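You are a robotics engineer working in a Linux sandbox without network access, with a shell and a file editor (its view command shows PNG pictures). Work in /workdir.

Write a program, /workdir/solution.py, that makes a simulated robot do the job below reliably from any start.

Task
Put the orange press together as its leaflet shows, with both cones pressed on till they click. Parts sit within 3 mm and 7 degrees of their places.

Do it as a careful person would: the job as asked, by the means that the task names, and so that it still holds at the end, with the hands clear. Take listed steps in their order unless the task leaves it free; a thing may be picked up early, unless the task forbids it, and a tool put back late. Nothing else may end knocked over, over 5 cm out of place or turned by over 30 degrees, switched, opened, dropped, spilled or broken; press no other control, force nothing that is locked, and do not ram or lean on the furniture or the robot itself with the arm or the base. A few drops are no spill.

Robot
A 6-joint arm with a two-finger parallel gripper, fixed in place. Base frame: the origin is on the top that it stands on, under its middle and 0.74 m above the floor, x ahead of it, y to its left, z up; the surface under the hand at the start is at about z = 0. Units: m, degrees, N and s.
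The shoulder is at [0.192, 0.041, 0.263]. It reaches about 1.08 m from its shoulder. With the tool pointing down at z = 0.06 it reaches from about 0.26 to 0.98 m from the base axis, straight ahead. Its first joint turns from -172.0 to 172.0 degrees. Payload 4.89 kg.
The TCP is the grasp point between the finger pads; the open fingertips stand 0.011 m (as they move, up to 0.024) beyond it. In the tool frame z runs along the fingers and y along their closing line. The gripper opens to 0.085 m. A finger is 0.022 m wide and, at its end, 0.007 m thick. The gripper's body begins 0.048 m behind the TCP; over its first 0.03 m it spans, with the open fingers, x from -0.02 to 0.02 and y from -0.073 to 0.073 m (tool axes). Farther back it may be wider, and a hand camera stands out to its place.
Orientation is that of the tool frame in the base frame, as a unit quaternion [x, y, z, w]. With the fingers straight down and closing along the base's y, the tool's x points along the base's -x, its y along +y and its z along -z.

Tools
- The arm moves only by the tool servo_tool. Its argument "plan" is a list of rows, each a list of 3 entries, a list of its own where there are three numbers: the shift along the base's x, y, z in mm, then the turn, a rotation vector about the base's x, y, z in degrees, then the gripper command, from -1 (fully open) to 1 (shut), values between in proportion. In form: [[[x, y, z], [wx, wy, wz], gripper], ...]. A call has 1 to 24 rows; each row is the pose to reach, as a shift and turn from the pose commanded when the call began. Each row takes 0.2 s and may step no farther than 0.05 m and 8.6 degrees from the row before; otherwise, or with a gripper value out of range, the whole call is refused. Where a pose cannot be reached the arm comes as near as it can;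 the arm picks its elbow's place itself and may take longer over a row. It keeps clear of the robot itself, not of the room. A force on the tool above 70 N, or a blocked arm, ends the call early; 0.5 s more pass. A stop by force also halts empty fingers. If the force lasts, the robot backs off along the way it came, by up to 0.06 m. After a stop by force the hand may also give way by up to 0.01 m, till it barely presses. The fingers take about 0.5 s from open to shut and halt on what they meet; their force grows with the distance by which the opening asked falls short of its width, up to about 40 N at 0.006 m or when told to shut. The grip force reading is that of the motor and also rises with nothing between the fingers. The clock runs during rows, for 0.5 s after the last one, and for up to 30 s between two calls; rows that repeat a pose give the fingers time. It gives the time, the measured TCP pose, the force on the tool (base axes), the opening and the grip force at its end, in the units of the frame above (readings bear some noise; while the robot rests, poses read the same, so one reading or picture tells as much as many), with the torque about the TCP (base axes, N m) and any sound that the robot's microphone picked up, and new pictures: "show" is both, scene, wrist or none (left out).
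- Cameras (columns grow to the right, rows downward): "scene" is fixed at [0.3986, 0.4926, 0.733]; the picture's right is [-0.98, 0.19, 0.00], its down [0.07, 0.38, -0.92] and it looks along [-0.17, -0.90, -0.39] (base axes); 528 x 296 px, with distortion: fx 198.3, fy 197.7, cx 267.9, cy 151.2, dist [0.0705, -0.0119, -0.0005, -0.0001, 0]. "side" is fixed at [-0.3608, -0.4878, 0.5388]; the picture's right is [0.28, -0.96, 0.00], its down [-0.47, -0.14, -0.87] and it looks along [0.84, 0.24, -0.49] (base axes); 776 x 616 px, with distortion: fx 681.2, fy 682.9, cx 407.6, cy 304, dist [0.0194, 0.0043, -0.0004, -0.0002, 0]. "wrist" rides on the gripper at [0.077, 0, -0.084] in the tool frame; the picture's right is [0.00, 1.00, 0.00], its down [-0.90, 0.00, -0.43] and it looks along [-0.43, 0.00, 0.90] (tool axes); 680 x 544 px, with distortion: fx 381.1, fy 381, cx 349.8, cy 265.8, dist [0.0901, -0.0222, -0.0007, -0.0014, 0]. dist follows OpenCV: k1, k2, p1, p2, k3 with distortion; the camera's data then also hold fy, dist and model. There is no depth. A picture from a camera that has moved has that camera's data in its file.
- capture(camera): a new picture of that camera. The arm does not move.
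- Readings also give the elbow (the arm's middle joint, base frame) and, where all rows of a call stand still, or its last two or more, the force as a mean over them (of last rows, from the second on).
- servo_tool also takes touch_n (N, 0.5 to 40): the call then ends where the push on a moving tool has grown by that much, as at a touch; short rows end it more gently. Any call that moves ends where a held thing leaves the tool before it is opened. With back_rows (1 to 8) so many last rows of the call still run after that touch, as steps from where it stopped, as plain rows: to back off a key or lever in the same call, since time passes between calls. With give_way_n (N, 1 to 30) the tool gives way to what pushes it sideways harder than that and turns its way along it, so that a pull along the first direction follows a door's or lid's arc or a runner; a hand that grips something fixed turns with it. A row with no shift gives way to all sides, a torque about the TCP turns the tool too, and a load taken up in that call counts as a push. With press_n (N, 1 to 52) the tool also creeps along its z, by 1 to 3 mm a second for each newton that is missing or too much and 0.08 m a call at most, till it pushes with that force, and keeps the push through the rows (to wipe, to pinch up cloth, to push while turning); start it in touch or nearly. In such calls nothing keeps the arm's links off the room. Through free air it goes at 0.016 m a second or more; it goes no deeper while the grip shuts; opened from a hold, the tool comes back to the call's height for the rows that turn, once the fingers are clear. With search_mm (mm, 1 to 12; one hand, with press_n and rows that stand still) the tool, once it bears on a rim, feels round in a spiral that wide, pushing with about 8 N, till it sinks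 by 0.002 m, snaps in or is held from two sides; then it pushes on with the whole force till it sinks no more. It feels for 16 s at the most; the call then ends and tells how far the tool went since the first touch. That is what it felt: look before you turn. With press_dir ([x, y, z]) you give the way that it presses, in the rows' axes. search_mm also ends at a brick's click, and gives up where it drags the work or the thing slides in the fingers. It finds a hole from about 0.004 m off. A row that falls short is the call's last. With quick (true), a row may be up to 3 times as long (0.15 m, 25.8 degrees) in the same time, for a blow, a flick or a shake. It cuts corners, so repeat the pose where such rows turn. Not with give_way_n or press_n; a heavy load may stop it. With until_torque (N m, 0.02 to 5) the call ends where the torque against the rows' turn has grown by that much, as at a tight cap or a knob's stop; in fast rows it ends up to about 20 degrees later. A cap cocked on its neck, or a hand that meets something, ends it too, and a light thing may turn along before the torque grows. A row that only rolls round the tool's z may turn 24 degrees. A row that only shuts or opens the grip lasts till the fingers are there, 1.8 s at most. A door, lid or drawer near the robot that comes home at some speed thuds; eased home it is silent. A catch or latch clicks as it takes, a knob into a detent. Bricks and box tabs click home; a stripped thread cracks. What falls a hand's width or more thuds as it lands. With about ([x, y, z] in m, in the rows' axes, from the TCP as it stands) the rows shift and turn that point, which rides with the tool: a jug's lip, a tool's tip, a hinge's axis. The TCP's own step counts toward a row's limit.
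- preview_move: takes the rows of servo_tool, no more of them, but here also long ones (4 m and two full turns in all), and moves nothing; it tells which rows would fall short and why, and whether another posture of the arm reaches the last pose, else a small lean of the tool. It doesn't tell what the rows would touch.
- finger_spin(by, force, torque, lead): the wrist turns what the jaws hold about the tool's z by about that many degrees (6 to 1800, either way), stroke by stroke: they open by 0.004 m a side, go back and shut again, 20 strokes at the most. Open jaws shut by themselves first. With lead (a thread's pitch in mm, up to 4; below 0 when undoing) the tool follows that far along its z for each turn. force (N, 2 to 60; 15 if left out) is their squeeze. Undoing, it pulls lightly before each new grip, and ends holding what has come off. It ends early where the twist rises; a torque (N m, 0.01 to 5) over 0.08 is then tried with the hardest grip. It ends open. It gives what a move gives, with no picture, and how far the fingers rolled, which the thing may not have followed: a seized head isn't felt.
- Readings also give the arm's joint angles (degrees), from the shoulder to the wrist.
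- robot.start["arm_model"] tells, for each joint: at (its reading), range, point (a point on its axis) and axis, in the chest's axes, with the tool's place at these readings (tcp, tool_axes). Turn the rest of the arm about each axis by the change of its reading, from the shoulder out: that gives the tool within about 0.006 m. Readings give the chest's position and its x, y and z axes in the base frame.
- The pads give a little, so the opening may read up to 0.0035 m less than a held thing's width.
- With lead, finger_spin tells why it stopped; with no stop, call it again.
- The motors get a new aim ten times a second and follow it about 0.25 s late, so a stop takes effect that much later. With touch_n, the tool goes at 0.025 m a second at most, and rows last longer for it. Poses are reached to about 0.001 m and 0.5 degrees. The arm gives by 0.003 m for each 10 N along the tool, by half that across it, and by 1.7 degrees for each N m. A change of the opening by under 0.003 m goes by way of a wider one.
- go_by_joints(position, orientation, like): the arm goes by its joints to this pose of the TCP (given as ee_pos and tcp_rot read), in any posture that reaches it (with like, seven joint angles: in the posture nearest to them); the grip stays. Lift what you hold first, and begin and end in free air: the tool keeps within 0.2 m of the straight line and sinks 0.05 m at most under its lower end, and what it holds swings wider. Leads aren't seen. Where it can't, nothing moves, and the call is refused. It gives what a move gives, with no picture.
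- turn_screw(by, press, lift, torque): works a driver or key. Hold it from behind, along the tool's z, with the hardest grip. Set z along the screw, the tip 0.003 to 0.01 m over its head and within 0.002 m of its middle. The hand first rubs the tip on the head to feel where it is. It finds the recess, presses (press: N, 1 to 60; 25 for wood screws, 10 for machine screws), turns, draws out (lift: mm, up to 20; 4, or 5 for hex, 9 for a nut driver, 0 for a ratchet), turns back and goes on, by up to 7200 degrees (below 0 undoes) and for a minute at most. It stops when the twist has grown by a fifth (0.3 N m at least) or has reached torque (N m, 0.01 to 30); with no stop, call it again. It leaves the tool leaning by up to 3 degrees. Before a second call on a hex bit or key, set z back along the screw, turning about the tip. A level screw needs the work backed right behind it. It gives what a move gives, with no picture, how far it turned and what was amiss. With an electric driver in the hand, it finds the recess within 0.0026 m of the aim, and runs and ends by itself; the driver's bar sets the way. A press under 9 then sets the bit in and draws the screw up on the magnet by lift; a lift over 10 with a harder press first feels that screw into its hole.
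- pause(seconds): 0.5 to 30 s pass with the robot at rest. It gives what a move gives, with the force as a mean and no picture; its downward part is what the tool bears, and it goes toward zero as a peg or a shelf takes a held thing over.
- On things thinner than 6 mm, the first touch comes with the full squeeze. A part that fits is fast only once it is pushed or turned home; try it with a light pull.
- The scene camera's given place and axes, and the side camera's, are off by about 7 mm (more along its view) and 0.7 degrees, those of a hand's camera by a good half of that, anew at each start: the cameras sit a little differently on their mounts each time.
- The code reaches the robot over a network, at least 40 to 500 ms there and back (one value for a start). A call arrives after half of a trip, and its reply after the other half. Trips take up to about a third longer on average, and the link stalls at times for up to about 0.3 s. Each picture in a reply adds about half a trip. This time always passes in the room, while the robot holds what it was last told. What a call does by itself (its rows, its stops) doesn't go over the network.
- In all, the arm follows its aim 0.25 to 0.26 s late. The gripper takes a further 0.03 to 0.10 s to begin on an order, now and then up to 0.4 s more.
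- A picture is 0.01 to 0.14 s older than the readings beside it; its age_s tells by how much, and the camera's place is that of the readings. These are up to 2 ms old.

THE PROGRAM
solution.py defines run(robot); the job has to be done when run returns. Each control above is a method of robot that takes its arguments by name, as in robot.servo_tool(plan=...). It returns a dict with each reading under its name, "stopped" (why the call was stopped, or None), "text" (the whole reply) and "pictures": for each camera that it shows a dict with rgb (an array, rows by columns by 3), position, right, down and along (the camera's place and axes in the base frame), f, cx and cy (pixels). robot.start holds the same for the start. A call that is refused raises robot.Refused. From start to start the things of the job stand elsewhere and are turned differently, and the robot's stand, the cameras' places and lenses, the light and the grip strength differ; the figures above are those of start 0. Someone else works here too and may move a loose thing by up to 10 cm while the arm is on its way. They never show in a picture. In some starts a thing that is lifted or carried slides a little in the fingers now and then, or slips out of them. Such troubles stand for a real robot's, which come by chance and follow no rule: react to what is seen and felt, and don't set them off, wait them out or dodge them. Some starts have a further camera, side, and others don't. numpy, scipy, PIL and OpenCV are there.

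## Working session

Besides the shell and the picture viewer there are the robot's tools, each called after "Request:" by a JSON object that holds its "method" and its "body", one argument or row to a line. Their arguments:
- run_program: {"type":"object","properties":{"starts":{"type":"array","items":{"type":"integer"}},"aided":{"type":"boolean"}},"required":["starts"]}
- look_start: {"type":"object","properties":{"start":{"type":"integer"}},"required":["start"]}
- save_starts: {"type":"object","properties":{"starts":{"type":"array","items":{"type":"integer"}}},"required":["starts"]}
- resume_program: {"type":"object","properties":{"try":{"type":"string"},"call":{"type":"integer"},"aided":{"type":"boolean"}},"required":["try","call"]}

Start 0 reads:
time: 0.0
ee_pos: [0.3319, -0.4279, 0.3079]
tcp_rot: [0.0, 1.0, 0.0, 0.0]
wrist_force: [0.5, 0.6, 0.2]
moment: [0.01, -0.01, 0.0]
width: 0.0852
gripper_force: 0.0
joint angles: [-72.9, 3.0, 0.0, 107.6, 110.5, 90.0, -72.9]
elbow: [0.0729, -0.0193, 0.6853]
chest position: [0.0, -0.0, 0.2631]
chest axes: [[1.0, 0.0, 0.0], [0.0, 1.0, 0.0], [0.0, 0.0, 1.0]]
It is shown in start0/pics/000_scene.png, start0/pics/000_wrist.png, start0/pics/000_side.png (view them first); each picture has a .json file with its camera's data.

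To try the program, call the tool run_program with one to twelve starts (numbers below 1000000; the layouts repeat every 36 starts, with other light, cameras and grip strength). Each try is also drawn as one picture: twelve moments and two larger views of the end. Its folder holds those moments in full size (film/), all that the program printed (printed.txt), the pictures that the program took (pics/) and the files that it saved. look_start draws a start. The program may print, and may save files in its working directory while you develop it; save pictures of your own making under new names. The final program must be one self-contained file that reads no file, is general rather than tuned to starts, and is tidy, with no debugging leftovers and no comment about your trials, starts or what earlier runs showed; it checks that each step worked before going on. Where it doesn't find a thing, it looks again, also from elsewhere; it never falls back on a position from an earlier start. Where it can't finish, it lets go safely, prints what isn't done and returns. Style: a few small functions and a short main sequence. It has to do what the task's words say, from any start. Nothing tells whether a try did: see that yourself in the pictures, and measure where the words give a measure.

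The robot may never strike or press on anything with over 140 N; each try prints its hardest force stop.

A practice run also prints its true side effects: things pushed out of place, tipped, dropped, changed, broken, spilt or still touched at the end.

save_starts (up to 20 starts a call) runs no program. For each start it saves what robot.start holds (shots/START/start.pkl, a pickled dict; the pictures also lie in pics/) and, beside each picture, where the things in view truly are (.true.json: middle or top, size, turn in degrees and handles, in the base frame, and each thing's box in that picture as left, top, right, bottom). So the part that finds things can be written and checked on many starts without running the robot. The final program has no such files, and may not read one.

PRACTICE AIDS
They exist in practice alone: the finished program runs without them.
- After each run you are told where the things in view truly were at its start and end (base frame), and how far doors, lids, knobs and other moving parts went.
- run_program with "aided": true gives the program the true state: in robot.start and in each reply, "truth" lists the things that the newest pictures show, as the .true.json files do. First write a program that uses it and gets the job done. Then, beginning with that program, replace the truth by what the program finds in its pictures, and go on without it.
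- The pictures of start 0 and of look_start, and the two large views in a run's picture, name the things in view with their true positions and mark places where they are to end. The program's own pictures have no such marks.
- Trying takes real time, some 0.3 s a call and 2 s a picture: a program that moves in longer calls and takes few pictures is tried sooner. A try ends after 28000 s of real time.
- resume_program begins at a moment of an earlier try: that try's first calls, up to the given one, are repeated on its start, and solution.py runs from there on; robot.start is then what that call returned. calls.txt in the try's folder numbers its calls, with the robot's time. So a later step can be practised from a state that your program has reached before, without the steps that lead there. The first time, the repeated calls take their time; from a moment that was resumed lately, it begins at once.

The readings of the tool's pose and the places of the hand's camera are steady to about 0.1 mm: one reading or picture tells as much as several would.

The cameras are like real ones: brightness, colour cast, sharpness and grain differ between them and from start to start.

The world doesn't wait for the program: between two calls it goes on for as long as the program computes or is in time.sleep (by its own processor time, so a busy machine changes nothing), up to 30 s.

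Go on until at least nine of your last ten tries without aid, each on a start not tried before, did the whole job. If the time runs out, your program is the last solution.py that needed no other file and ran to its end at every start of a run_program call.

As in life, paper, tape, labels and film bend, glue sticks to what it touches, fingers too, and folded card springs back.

```bash
cd /workdir; ls -laR . | head -50; for f in start0/pics/*.json; do echo $f; cat $f; echo; done; nproc; free -g; python3 -c "import cv2, scipy, numpy; print(cv2.__version__, scipy.__version__, numpy.__version__)"
```

```text
.:
total 16
drwxr-xr-x  4 agent agent 4096 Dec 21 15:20 .
drwxr-xr-x 22 root  root  4096 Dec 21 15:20 ..
drwxr-xr-x  2 agent agent 4096 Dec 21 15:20 pics
drwxr-xr-x  3 agent agent 4096 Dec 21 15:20 start0

./pics:
total 8
drwxr-xr-x 2 agent agent 4096 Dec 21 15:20 .
drwxr-xr-x 4 agent agent 4096 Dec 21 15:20 ..

./start0:
total 12
drwxr-xr-x 3 agent agent 4096 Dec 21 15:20 .
drwxr-xr-x 4 agent agent 4096 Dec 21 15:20 ..
drwxr-xr-x 2 agent agent 4096 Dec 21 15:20 pics

./start0/pics:
total 1260
drwxr-xr-x 2 agent agent   4096 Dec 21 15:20 .
drwxr-xr-x 3 agent agent   4096 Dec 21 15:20 ..
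-rw-r--r-- 1 agent agent    275 Jan  1  1970 000_scene.json
-rw-r--r-- 1 agent agent 241702 Jan  1  1970 000_scene.png
-rw-r--r-- 1 agent agent    278 Jan  1  1970 000_side.json
-rw-r--r-- 1 agent agent 584550 Jan  1  1970 000_side.png
-rw-r--r-- 1 agent agent    270 Jan  1  1970 000_wrist.json
-rw-r--r-- 1 agent agent 436293 Jan  1  1970 000_wrist.png
start0/pics/000_scene.json
{"position": [0.3986, 0.4926, 0.733], "right": [-0.9823, 0.1873, 0.0], "down": [0.073, 0.383, -0.9208], "along": [-0.1724, -0.9045, -0.3899], "f": 198.3, "cx": 267.9, "cy": 151.2, "fy": 197.7, "dist": [0.0705, -0.0119, -0.0005, -0.0001, 0], "model": "radial", "age_s": 0.034}
start0/pics/000_side.json
{"position": [-0.3608, -0.4878, 0.5388], "right": [0.277, -0.9609, 0.0], "down": [-0.4731, -0.1364, -0.8704], "along": [0.8364, 0.2411, -0.4923], "f": 681.2, "cx": 407.6, "cy": 304.0, "fy": 682.9, "dist": [0.0194, 0.0043, -0.0004, -0.0002, 0], "model": "radial", "age_s": 0.023}
start0/pics/000_wrist.json
{"position": [0.2547, -0.4282, 0.3925], "right": [0.0, 1.0, 0.0012], "down": [0.9023, -0.0006, 0.431], "along": [0.431, 0.0011, -0.9023], "f": 381.1, "cx": 349.8, "cy": 265.8, "fy": 381.0, "dist": [0.0901, -0.0222, -0.0007, -0.0014, 0], "model": "radial", "age_s": 0.03}
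2
               total        used        free      shared  buff/cache   available
Mem:               3           0           3           0           0           3
Swap:              0           0           0
4.12.0 1.16.1 2.3.5
```

View /workdir/start0/pics/000_scene.png

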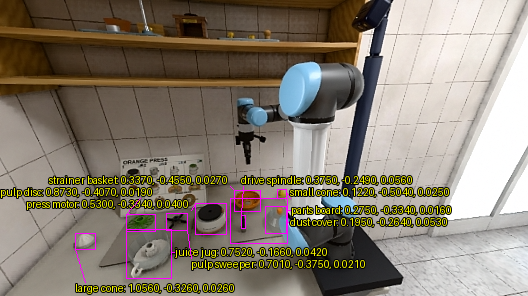

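View /workdir/start0/pics/000_wrist.png

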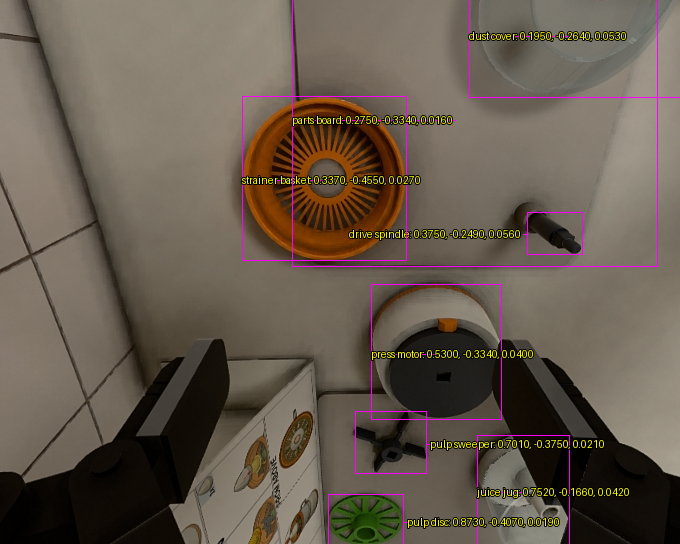

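View /workdir/start0/pics/000_side.png

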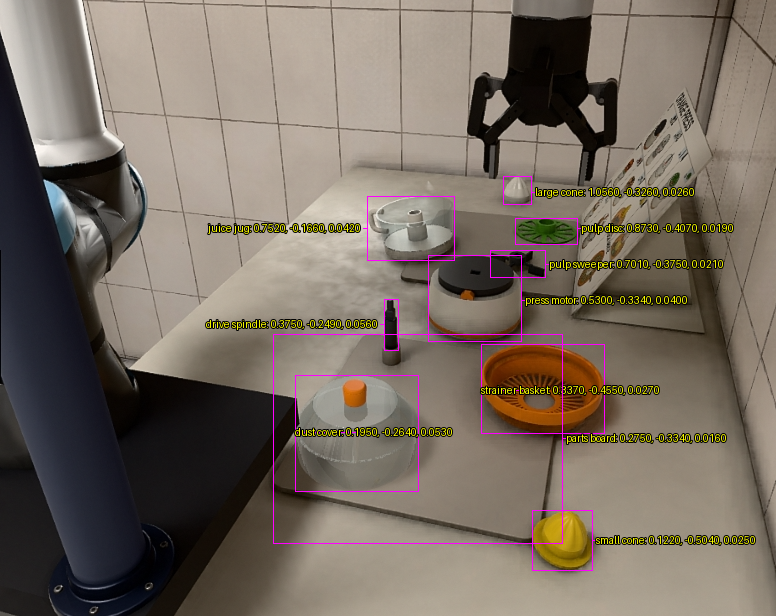

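Request:
{"method": "save_starts", "body": {
  "starts": [0,1,2,3,4,5,6,7,8,9,10,11,12,13,14,15,16,17]
}}

```text
shots/0: start.pkl, pics/000_scene.true.json, pics/000_wrist.true.json, pics/000_side.true.json
shots/1: start.pkl, pics/000_scene.true.json, pics/000_wrist.true.json, pics/000_side.true.json
shots/2: start.pkl, pics/000_scene.true.json, pics/000_wrist.true.json, pics/000_side.true.json
shots/3: start.pkl, pics/000_scene.true.json, pics/000_wrist.true.json, pics/000_side.true.json
shots/4: start.pkl, pics/000_scene.true.json, pics/000_wrist.true.json, pics/000_side.true.json
shots/5: start.pkl, pics/000_scene.true.json, pics/000_wrist.true.json, pics/000_side.true.json
shots/6: start.pkl, pics/000_scene.true.json, pics/000_wrist.true.json, pics/000_side.true.json
shots/7: start.pkl, pics/000_scene.true.json, pics/000_wrist.true.json, pics/000_side.true.json
shots/8: start.pkl, pics/000_scene.true.json, pics/000_wrist.true.json, pics/000_side.true.json
shots/9: start.pkl, pics/000_scene.true.json, pics/000_wrist.true.json, pics/000_side.true.json
shots/10: start.pkl, pics/000_scene.true.json, pics/000_wrist.true.json, pics/000_side.true.json
shots/11: start.pkl, pics/000_scene.true.json, pics/000_wrist.true.json, pics/000_side.true.json
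shots/12: start.pkl, pics/000_scene.true.json, pics/000_wrist.true.json, pics/000_side.true.json
shots/13: start.pkl, pics/000_scene.true.json, pics/000_wrist.true.json, pics/000_side.true.json
shots/14: start.pkl, pics/000_scene.true.json, pics/000_wrist.true.json, pics/000_side.true.json
shots/15: start.pkl, pics/000_scene.true.json, pics/000_wrist.true.json, pics/000_side.true.json
shots/16: start.pkl, pics/000_scene.true.json, pics/000_wrist.true.json, pics/000_side.true.json
shots/17: start.pkl, pics/000_scene.true.json, pics/000_wrist.true.json, pics/000_side.true.json
```

Request:
{"method": "look_start", "body": {
  "start": 1
}}

```text
time: 0.0
ee_pos: [0.5157, -0.0869, 0.3705]
tcp_rot: [0.0, 1.0, 0.0, 0.0]
wrist_force: [-0.3, 0.4, 0.3]
moment: [-0.02, 0.0, 0.02]
width: 0.0853
gripper_force: 0.0
joint angles: [-27.6, -5.5, 0.0, 106.3, 100.8, 90.0, -27.6]
elbow: [0.0267, 0.0269, 0.6862]
chest position: [-0.0, 0.0001, 0.263]
chest axes: [[1.0, 0.0, 0.0], [0.0, 1.0, 0.0], [0.0, 0.0, 1.0]]
pictures: runs/002_start1/pics/000_scene.png, runs/002_start1/pics/000_wrist.png, runs/002_start1/pics/000_side.png
```

```bash
cd /workdir; cat shots/0/pics/000_side.true.json; echo; cat shots/0/pics/000_wrist.true.json; echo; python3 -c "
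import pickle
d=pickle.load(open('shots/0/start.pkl','rb'))
for k,v in d.items():
    if k=='pictures':
        for c,p in v.items(): print(c,{kk:(vv.shape if kk=='rgb' else vv) for kk,vv in p.items()})
    else: print(k,v)
"
```

```text
{"time_s": 0.0, "things": [{"name": "press motor", "centre": [0.53, -0.334, 0.04], "size": [0.142, 0.142, 0.08], "yaw": 180.0, "tilt": 0, "foot_top_z": [0.0, 0.08], "box": [428, 255, 521, 341]}, {"name": "juice jug", "centre": [0.752, -0.166, 0.042], "size": [0.176, 0.14, 0.072], "yaw": 76.0, "tilt": 8, "foot_top_z": [-0.008, 0.091], "box": [367, 196, 454, 260]}, {"name": "drive spindle", "centre": [0.375, -0.249, 0.056], "size": [0.017, 0.017, 0.096], "yaw": 180.0, "tilt": 0, "foot_top_z": [0.008, 0.104], "box": [384, 299, 398, 350]}, {"name": "pulp disc", "centre": [0.873, -0.407, 0.019], "size": [0.114, 0.114, 0.021], "yaw": -179.0, "tilt": 0, "foot_top_z": [0.008, 0.029], "box": [515, 218, 577, 244]}, {"name": "strainer basket", "centre": [0.337, -0.455, 0.027], "size": [0.145, 0.145, 0.039], "yaw": 155.0, "tilt": 0, "foot_top_z": [0.008, 0.047], "box": [481, 344, 604, 433]}, {"name": "pulp sweeper", "centre": [0.701, -0.375, 0.021], "size": [0.104, 0.104, 0.026], "yaw": 68.0, "tilt": 0, "foot_top_z": [0.008, 0.034], "box": [490, 250, 545, 277]}, {"name": "dust cover", "centre": [0.195, -0.264, 0.053], "size": [0.136, 0.136, 0.089], "yaw": 180.0, "tilt": 0, "foot_top_z": [0.008, 0.097], "box": [295, 375, 418, 491]}, {"name": "small cone", "centre": [0.122, -0.504, 0.025], "size": [0.057, 0.057, 0.041], "yaw": 80.0, "tilt": 9, "foot_top_z": [0.0, 0.049], "box": [532, 510, 592, 570]}, {"name": "large cone", "centre": [1.056, -0.326, 0.026], "size": [0.057, 0.057, 0.051], "yaw": -35.0, "tilt": 0, "foot_top_z": [0.0, 0.051], "box": [503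, 176, 531, 204]}, {"name": "parts board", "centre": [0.275, -0.334, 0.016], "size": [0.32, 0.29, 0.032], "yaw": 180.0, "tilt": 0, "foot_top_z": [0.0, 0.032], "box": [273, 334, 562, 543]}]}
{"time_s": 0.0, "things": [{"name": "press motor", "centre": [0.53, -0.334, 0.04], "size": [0.142, 0.142, 0.08], "yaw": 180.0, "tilt": 0, "foot_top_z": [0.0, 0.08], "box": [371, 284, 501, 419]}, {"name": "juice jug", "centre": [0.752, -0.166, 0.042], "size": [0.176, 0.14, 0.072], "yaw": 76.0, "tilt": 8, "foot_top_z": [-0.008, 0.091], "box": [477, 435, 569, 551]}, {"name": "drive spindle", "centre": [0.375, -0.249, 0.056], "size": [0.017, 0.017, 0.096], "yaw": 180.0, "tilt": 0, "foot_top_z": [0.008, 0.104], "box": [527, 212, 582, 254]}, {"name": "pulp disc", "centre": [0.873, -0.407, 0.019], "size": [0.114, 0.114, 0.021], "yaw": -179.0, "tilt": 0, "foot_top_z": [0.008, 0.029], "box": [328, 494, 403, 546]}, {"name": "strainer basket", "centre": [0.337, -0.455, 0.027], "size": [0.145, 0.145, 0.039], "yaw": 155.0, "tilt": 0, "foot_top_z": [0.008, 0.047], "box": [242, 96, 406, 260]}, {"name": "pulp sweeper", "centre": [0.701, -0.375, 0.021], "size": [0.104, 0.104, 0.026], "yaw": 68.0, "tilt": 0, "foot_top_z": [0.008, 0.034], "box": [355, 411, 426, 473]}, {"name": "dust cover", "centre": [0.195, -0.264, 0.053], "size": [0.136, 0.136, 0.089], "yaw": 180.0, "tilt": 0, "foot_top_z": [0.008, 0.097], "box": [469, -25, 687, 97]}, {"name": "small cone", "centre": [0.122, -0.504, 0.025], "size": [0.057, 0.057, 0.041], "yaw": 80.0, "tilt": 9, "foot_top_z": [0.0, 0.049]}, {"name": "large cone", "centre": [1.056, -0.326, 0.026], "size": [0.057, 0.057, 0.051], "yaw": -35.0, "tilt": 0, "foot_top_z": [0.0, 0.051]}, {"name": "parts board", "centre": [0.275, -0.334, 0.016], "size": [0.32, 0.29, 0.032], "yaw":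 180.0, "tilt": 0, "foot_top_z": [0.0, 0.032], "box": [292, -24, 657, 266]}]}
stopped None
text time: 0.0
ee_pos: [0.3319, -0.4279, 0.3079]
tcp_rot: [0.0, 1.0, 0.0, 0.0]
wrist_force: [0.5, 0.6, 0.2]
moment: [0.01, -0.01, 0.0]
width: 0.0852
gripper_force: 0.0
joint angles: [-72.9, 3.0, 0.0, 107.6, 110.5, 90.0, -72.9]
elbow: [0.0729, -0.0193, 0.6853]
chest position: [0.0, -0.0, 0.2631]
chest axes: [[1.0, 0.0, 0.0], [0.0, 1.0, 0.0], [0.0, 0.0, 1.0]]
time 0.0
ee_pos [0.3319, -0.4279, 0.3079]
tcp_rot [0.0, 1.0, 0.0, 0.0]
wrist_force [0.5, 0.6, 0.2]
moment [0.01, -0.01, 0.0]
width 0.0852
gripper_force 0.0
joint angles [-72.9, 3.0, 0.0, 107.6, 110.5, 90.0, -72.9]
elbow [0.0729, -0.0193, 0.6853]
chest position [0.0, -0.0, 0.2631]
chest axes [[1.0, 0.0, 0.0], [0.0, 1.0, 0.0], [0.0, 0.0, 1.0]]
scene {'position': array([0.3986, 0.4926, 0.733 ]), 'right': array([-0.9823,  0.1873,  0.    ]), 'down': array([ 0.073 ,  0.383 , -0.9208]), 'along': array([-0.1724, -0.9045, -0.3899]), 'f': 198.3, 'cx': 267.9, 'cy': 151.2, 'fy': 197.7, 'dist': array([ 0.0705, -0.0119, -0.0005, -0.0001,  0.    ]), 'model': 'radial', 'age_s': 0.034, 'rgb': (296, 528, 3)}
wrist {'position': array([ 0.2547, -0.4282,  0.3925]), 'right': array([0.    , 1.    , 0.0012]), 'down': array([ 9.023e-01, -6.000e-04,  4.310e-01]), 'along': array([ 0.431 ,  0.0011, -0.9023]), 'f': 381.1, 'cx': 349.8, 'cy': 265.8, 'fy': 381.0, 'dist': array([ 0.0901, -0.0222, -0.0007, -0.0014,  0.    ]), 'model': 'radial', 'age_s': 0.03, 'rgb': (544, 680, 3)}
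side {'position': array([-0.3608, -0.4878,  0.5388]), 'right': array([ 0.277 , -0.9609,  0.    ]), 'down': array([-0.4731, -0.1364, -0.8704]), 'along': array([ 0.8364,  0.2411, -0.4923]), 'f': 681.2, 'cx': 407.6, 'cy': 304.0, 'fy': 682.9, 'dist': array([ 0.0194,  0.0043, -0.0004, -0.0002,  0.    ]), 'model': 'radial', 'age_s': 0.023, 'rgb': (616, 776, 3)}
arm_model {'at': [-72.88, 2.97, 0.0, 107.57, 110.55, 90.0, -72.88], 'range': [[-170.0, 170.0], [-95.0, 112.0], [0.0, 0.0], [2.0, 164.0], [-66.0, 273.0], [-170.0, 170.0], [-175.0, 175.0]], 'point': [[0.06, 0.0, 0.0], [0.1919, 0.0406, 0.0], [0.1919, 0.0406, 0.0], [0.0732, -0.019, 0.4245], [0.1812, -0.3698, 0.2869], [0.3026, -0.3324, 0.2869], [0.332, -0.428, 0.1869]], 'axis': [[0.0, 0.0, 1.0], [0.9557, 0.2944, 0.0], [0.0, 0.0, 0.0], [0.9557, 0.2944, 0.0], [-0.9557, -0.2944, 0.0], [-0.2944, 0.9557, -0.0001], [0.0, -0.0001, -1.0]], 'slides': [False, False, False, False, False, False, False], 'tcp': [0.332, -0.428, 0.0449], 'tool_axes': [[-1.0, 0.0, 0.0], [0.0, 1.0, -0.0001], [0.0, -0.0001, -1.0]]}
```

Request:
{"method": "save_starts", "body": {
  "starts": [18,19,20,21,22,23,24,25,26,27,28,29,30,31,32,33,34,35]
}}

```text
shots/18: start.pkl, pics/000_scene.true.json, pics/000_wrist.true.json, pics/000_side.true.json
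shots/19: start.pkl, pics/000_scene.true.json, pics/000_wrist.true.json, pics/000_side.true.json
shots/20: start.pkl, pics/000_scene.true.json, pics/000_wrist.true.json, pics/000_side.true.json
shots/21: start.pkl, pics/000_scene.true.json, pics/000_wrist.true.json, pics/000_side.true.json
shots/22: start.pkl, pics/000_scene.true.json, pics/000_wrist.true.json, pics/000_side.true.json
shots/23: start.pkl, pics/000_scene.true.json, pics/000_wrist.true.json, pics/000_side.true.json
shots/24: start.pkl, pics/000_scene.true.json, pics/000_wrist.true.json, pics/000_side.true.json
shots/25: start.pkl, pics/000_scene.true.json, pics/000_wrist.true.json, pics/000_side.true.json
shots/26: start.pkl, pics/000_scene.true.json, pics/000_wrist.true.json, pics/000_side.true.json
shots/27: start.pkl, pics/000_scene.true.json, pics/000_wrist.true.json, pics/000_side.true.json
shots/28: start.pkl, pics/000_scene.true.json, pics/000_wrist.true.json, pics/000_side.true.json
shots/29: start.pkl, pics/000_scene.true.json, pics/000_wrist.true.json, pics/000_side.true.json
shots/30: start.pkl, pics/000_scene.true.json, pics/000_wrist.true.json, pics/000_side.true.json
shots/31: start.pkl, pics/000_scene.true.json, pics/000_wrist.true.json, pics/000_side.true.json
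shots/32: start.pkl, pics/000_scene.true.json, pics/000_wrist.true.json, pics/000_side.true.json
shots/33: start.pkl, pics/000_scene.true.json, pics/000_wrist.true.json, pics/000_side.true.json
shots/34: start.pkl, pics/000_scene.true.json, pics/000_wrist.true.json, pics/000_side.true.json
shots/35: start.pkl, pics/000_scene.true.json, pics/000_wrist.true.json, pics/000_side.true.json
```

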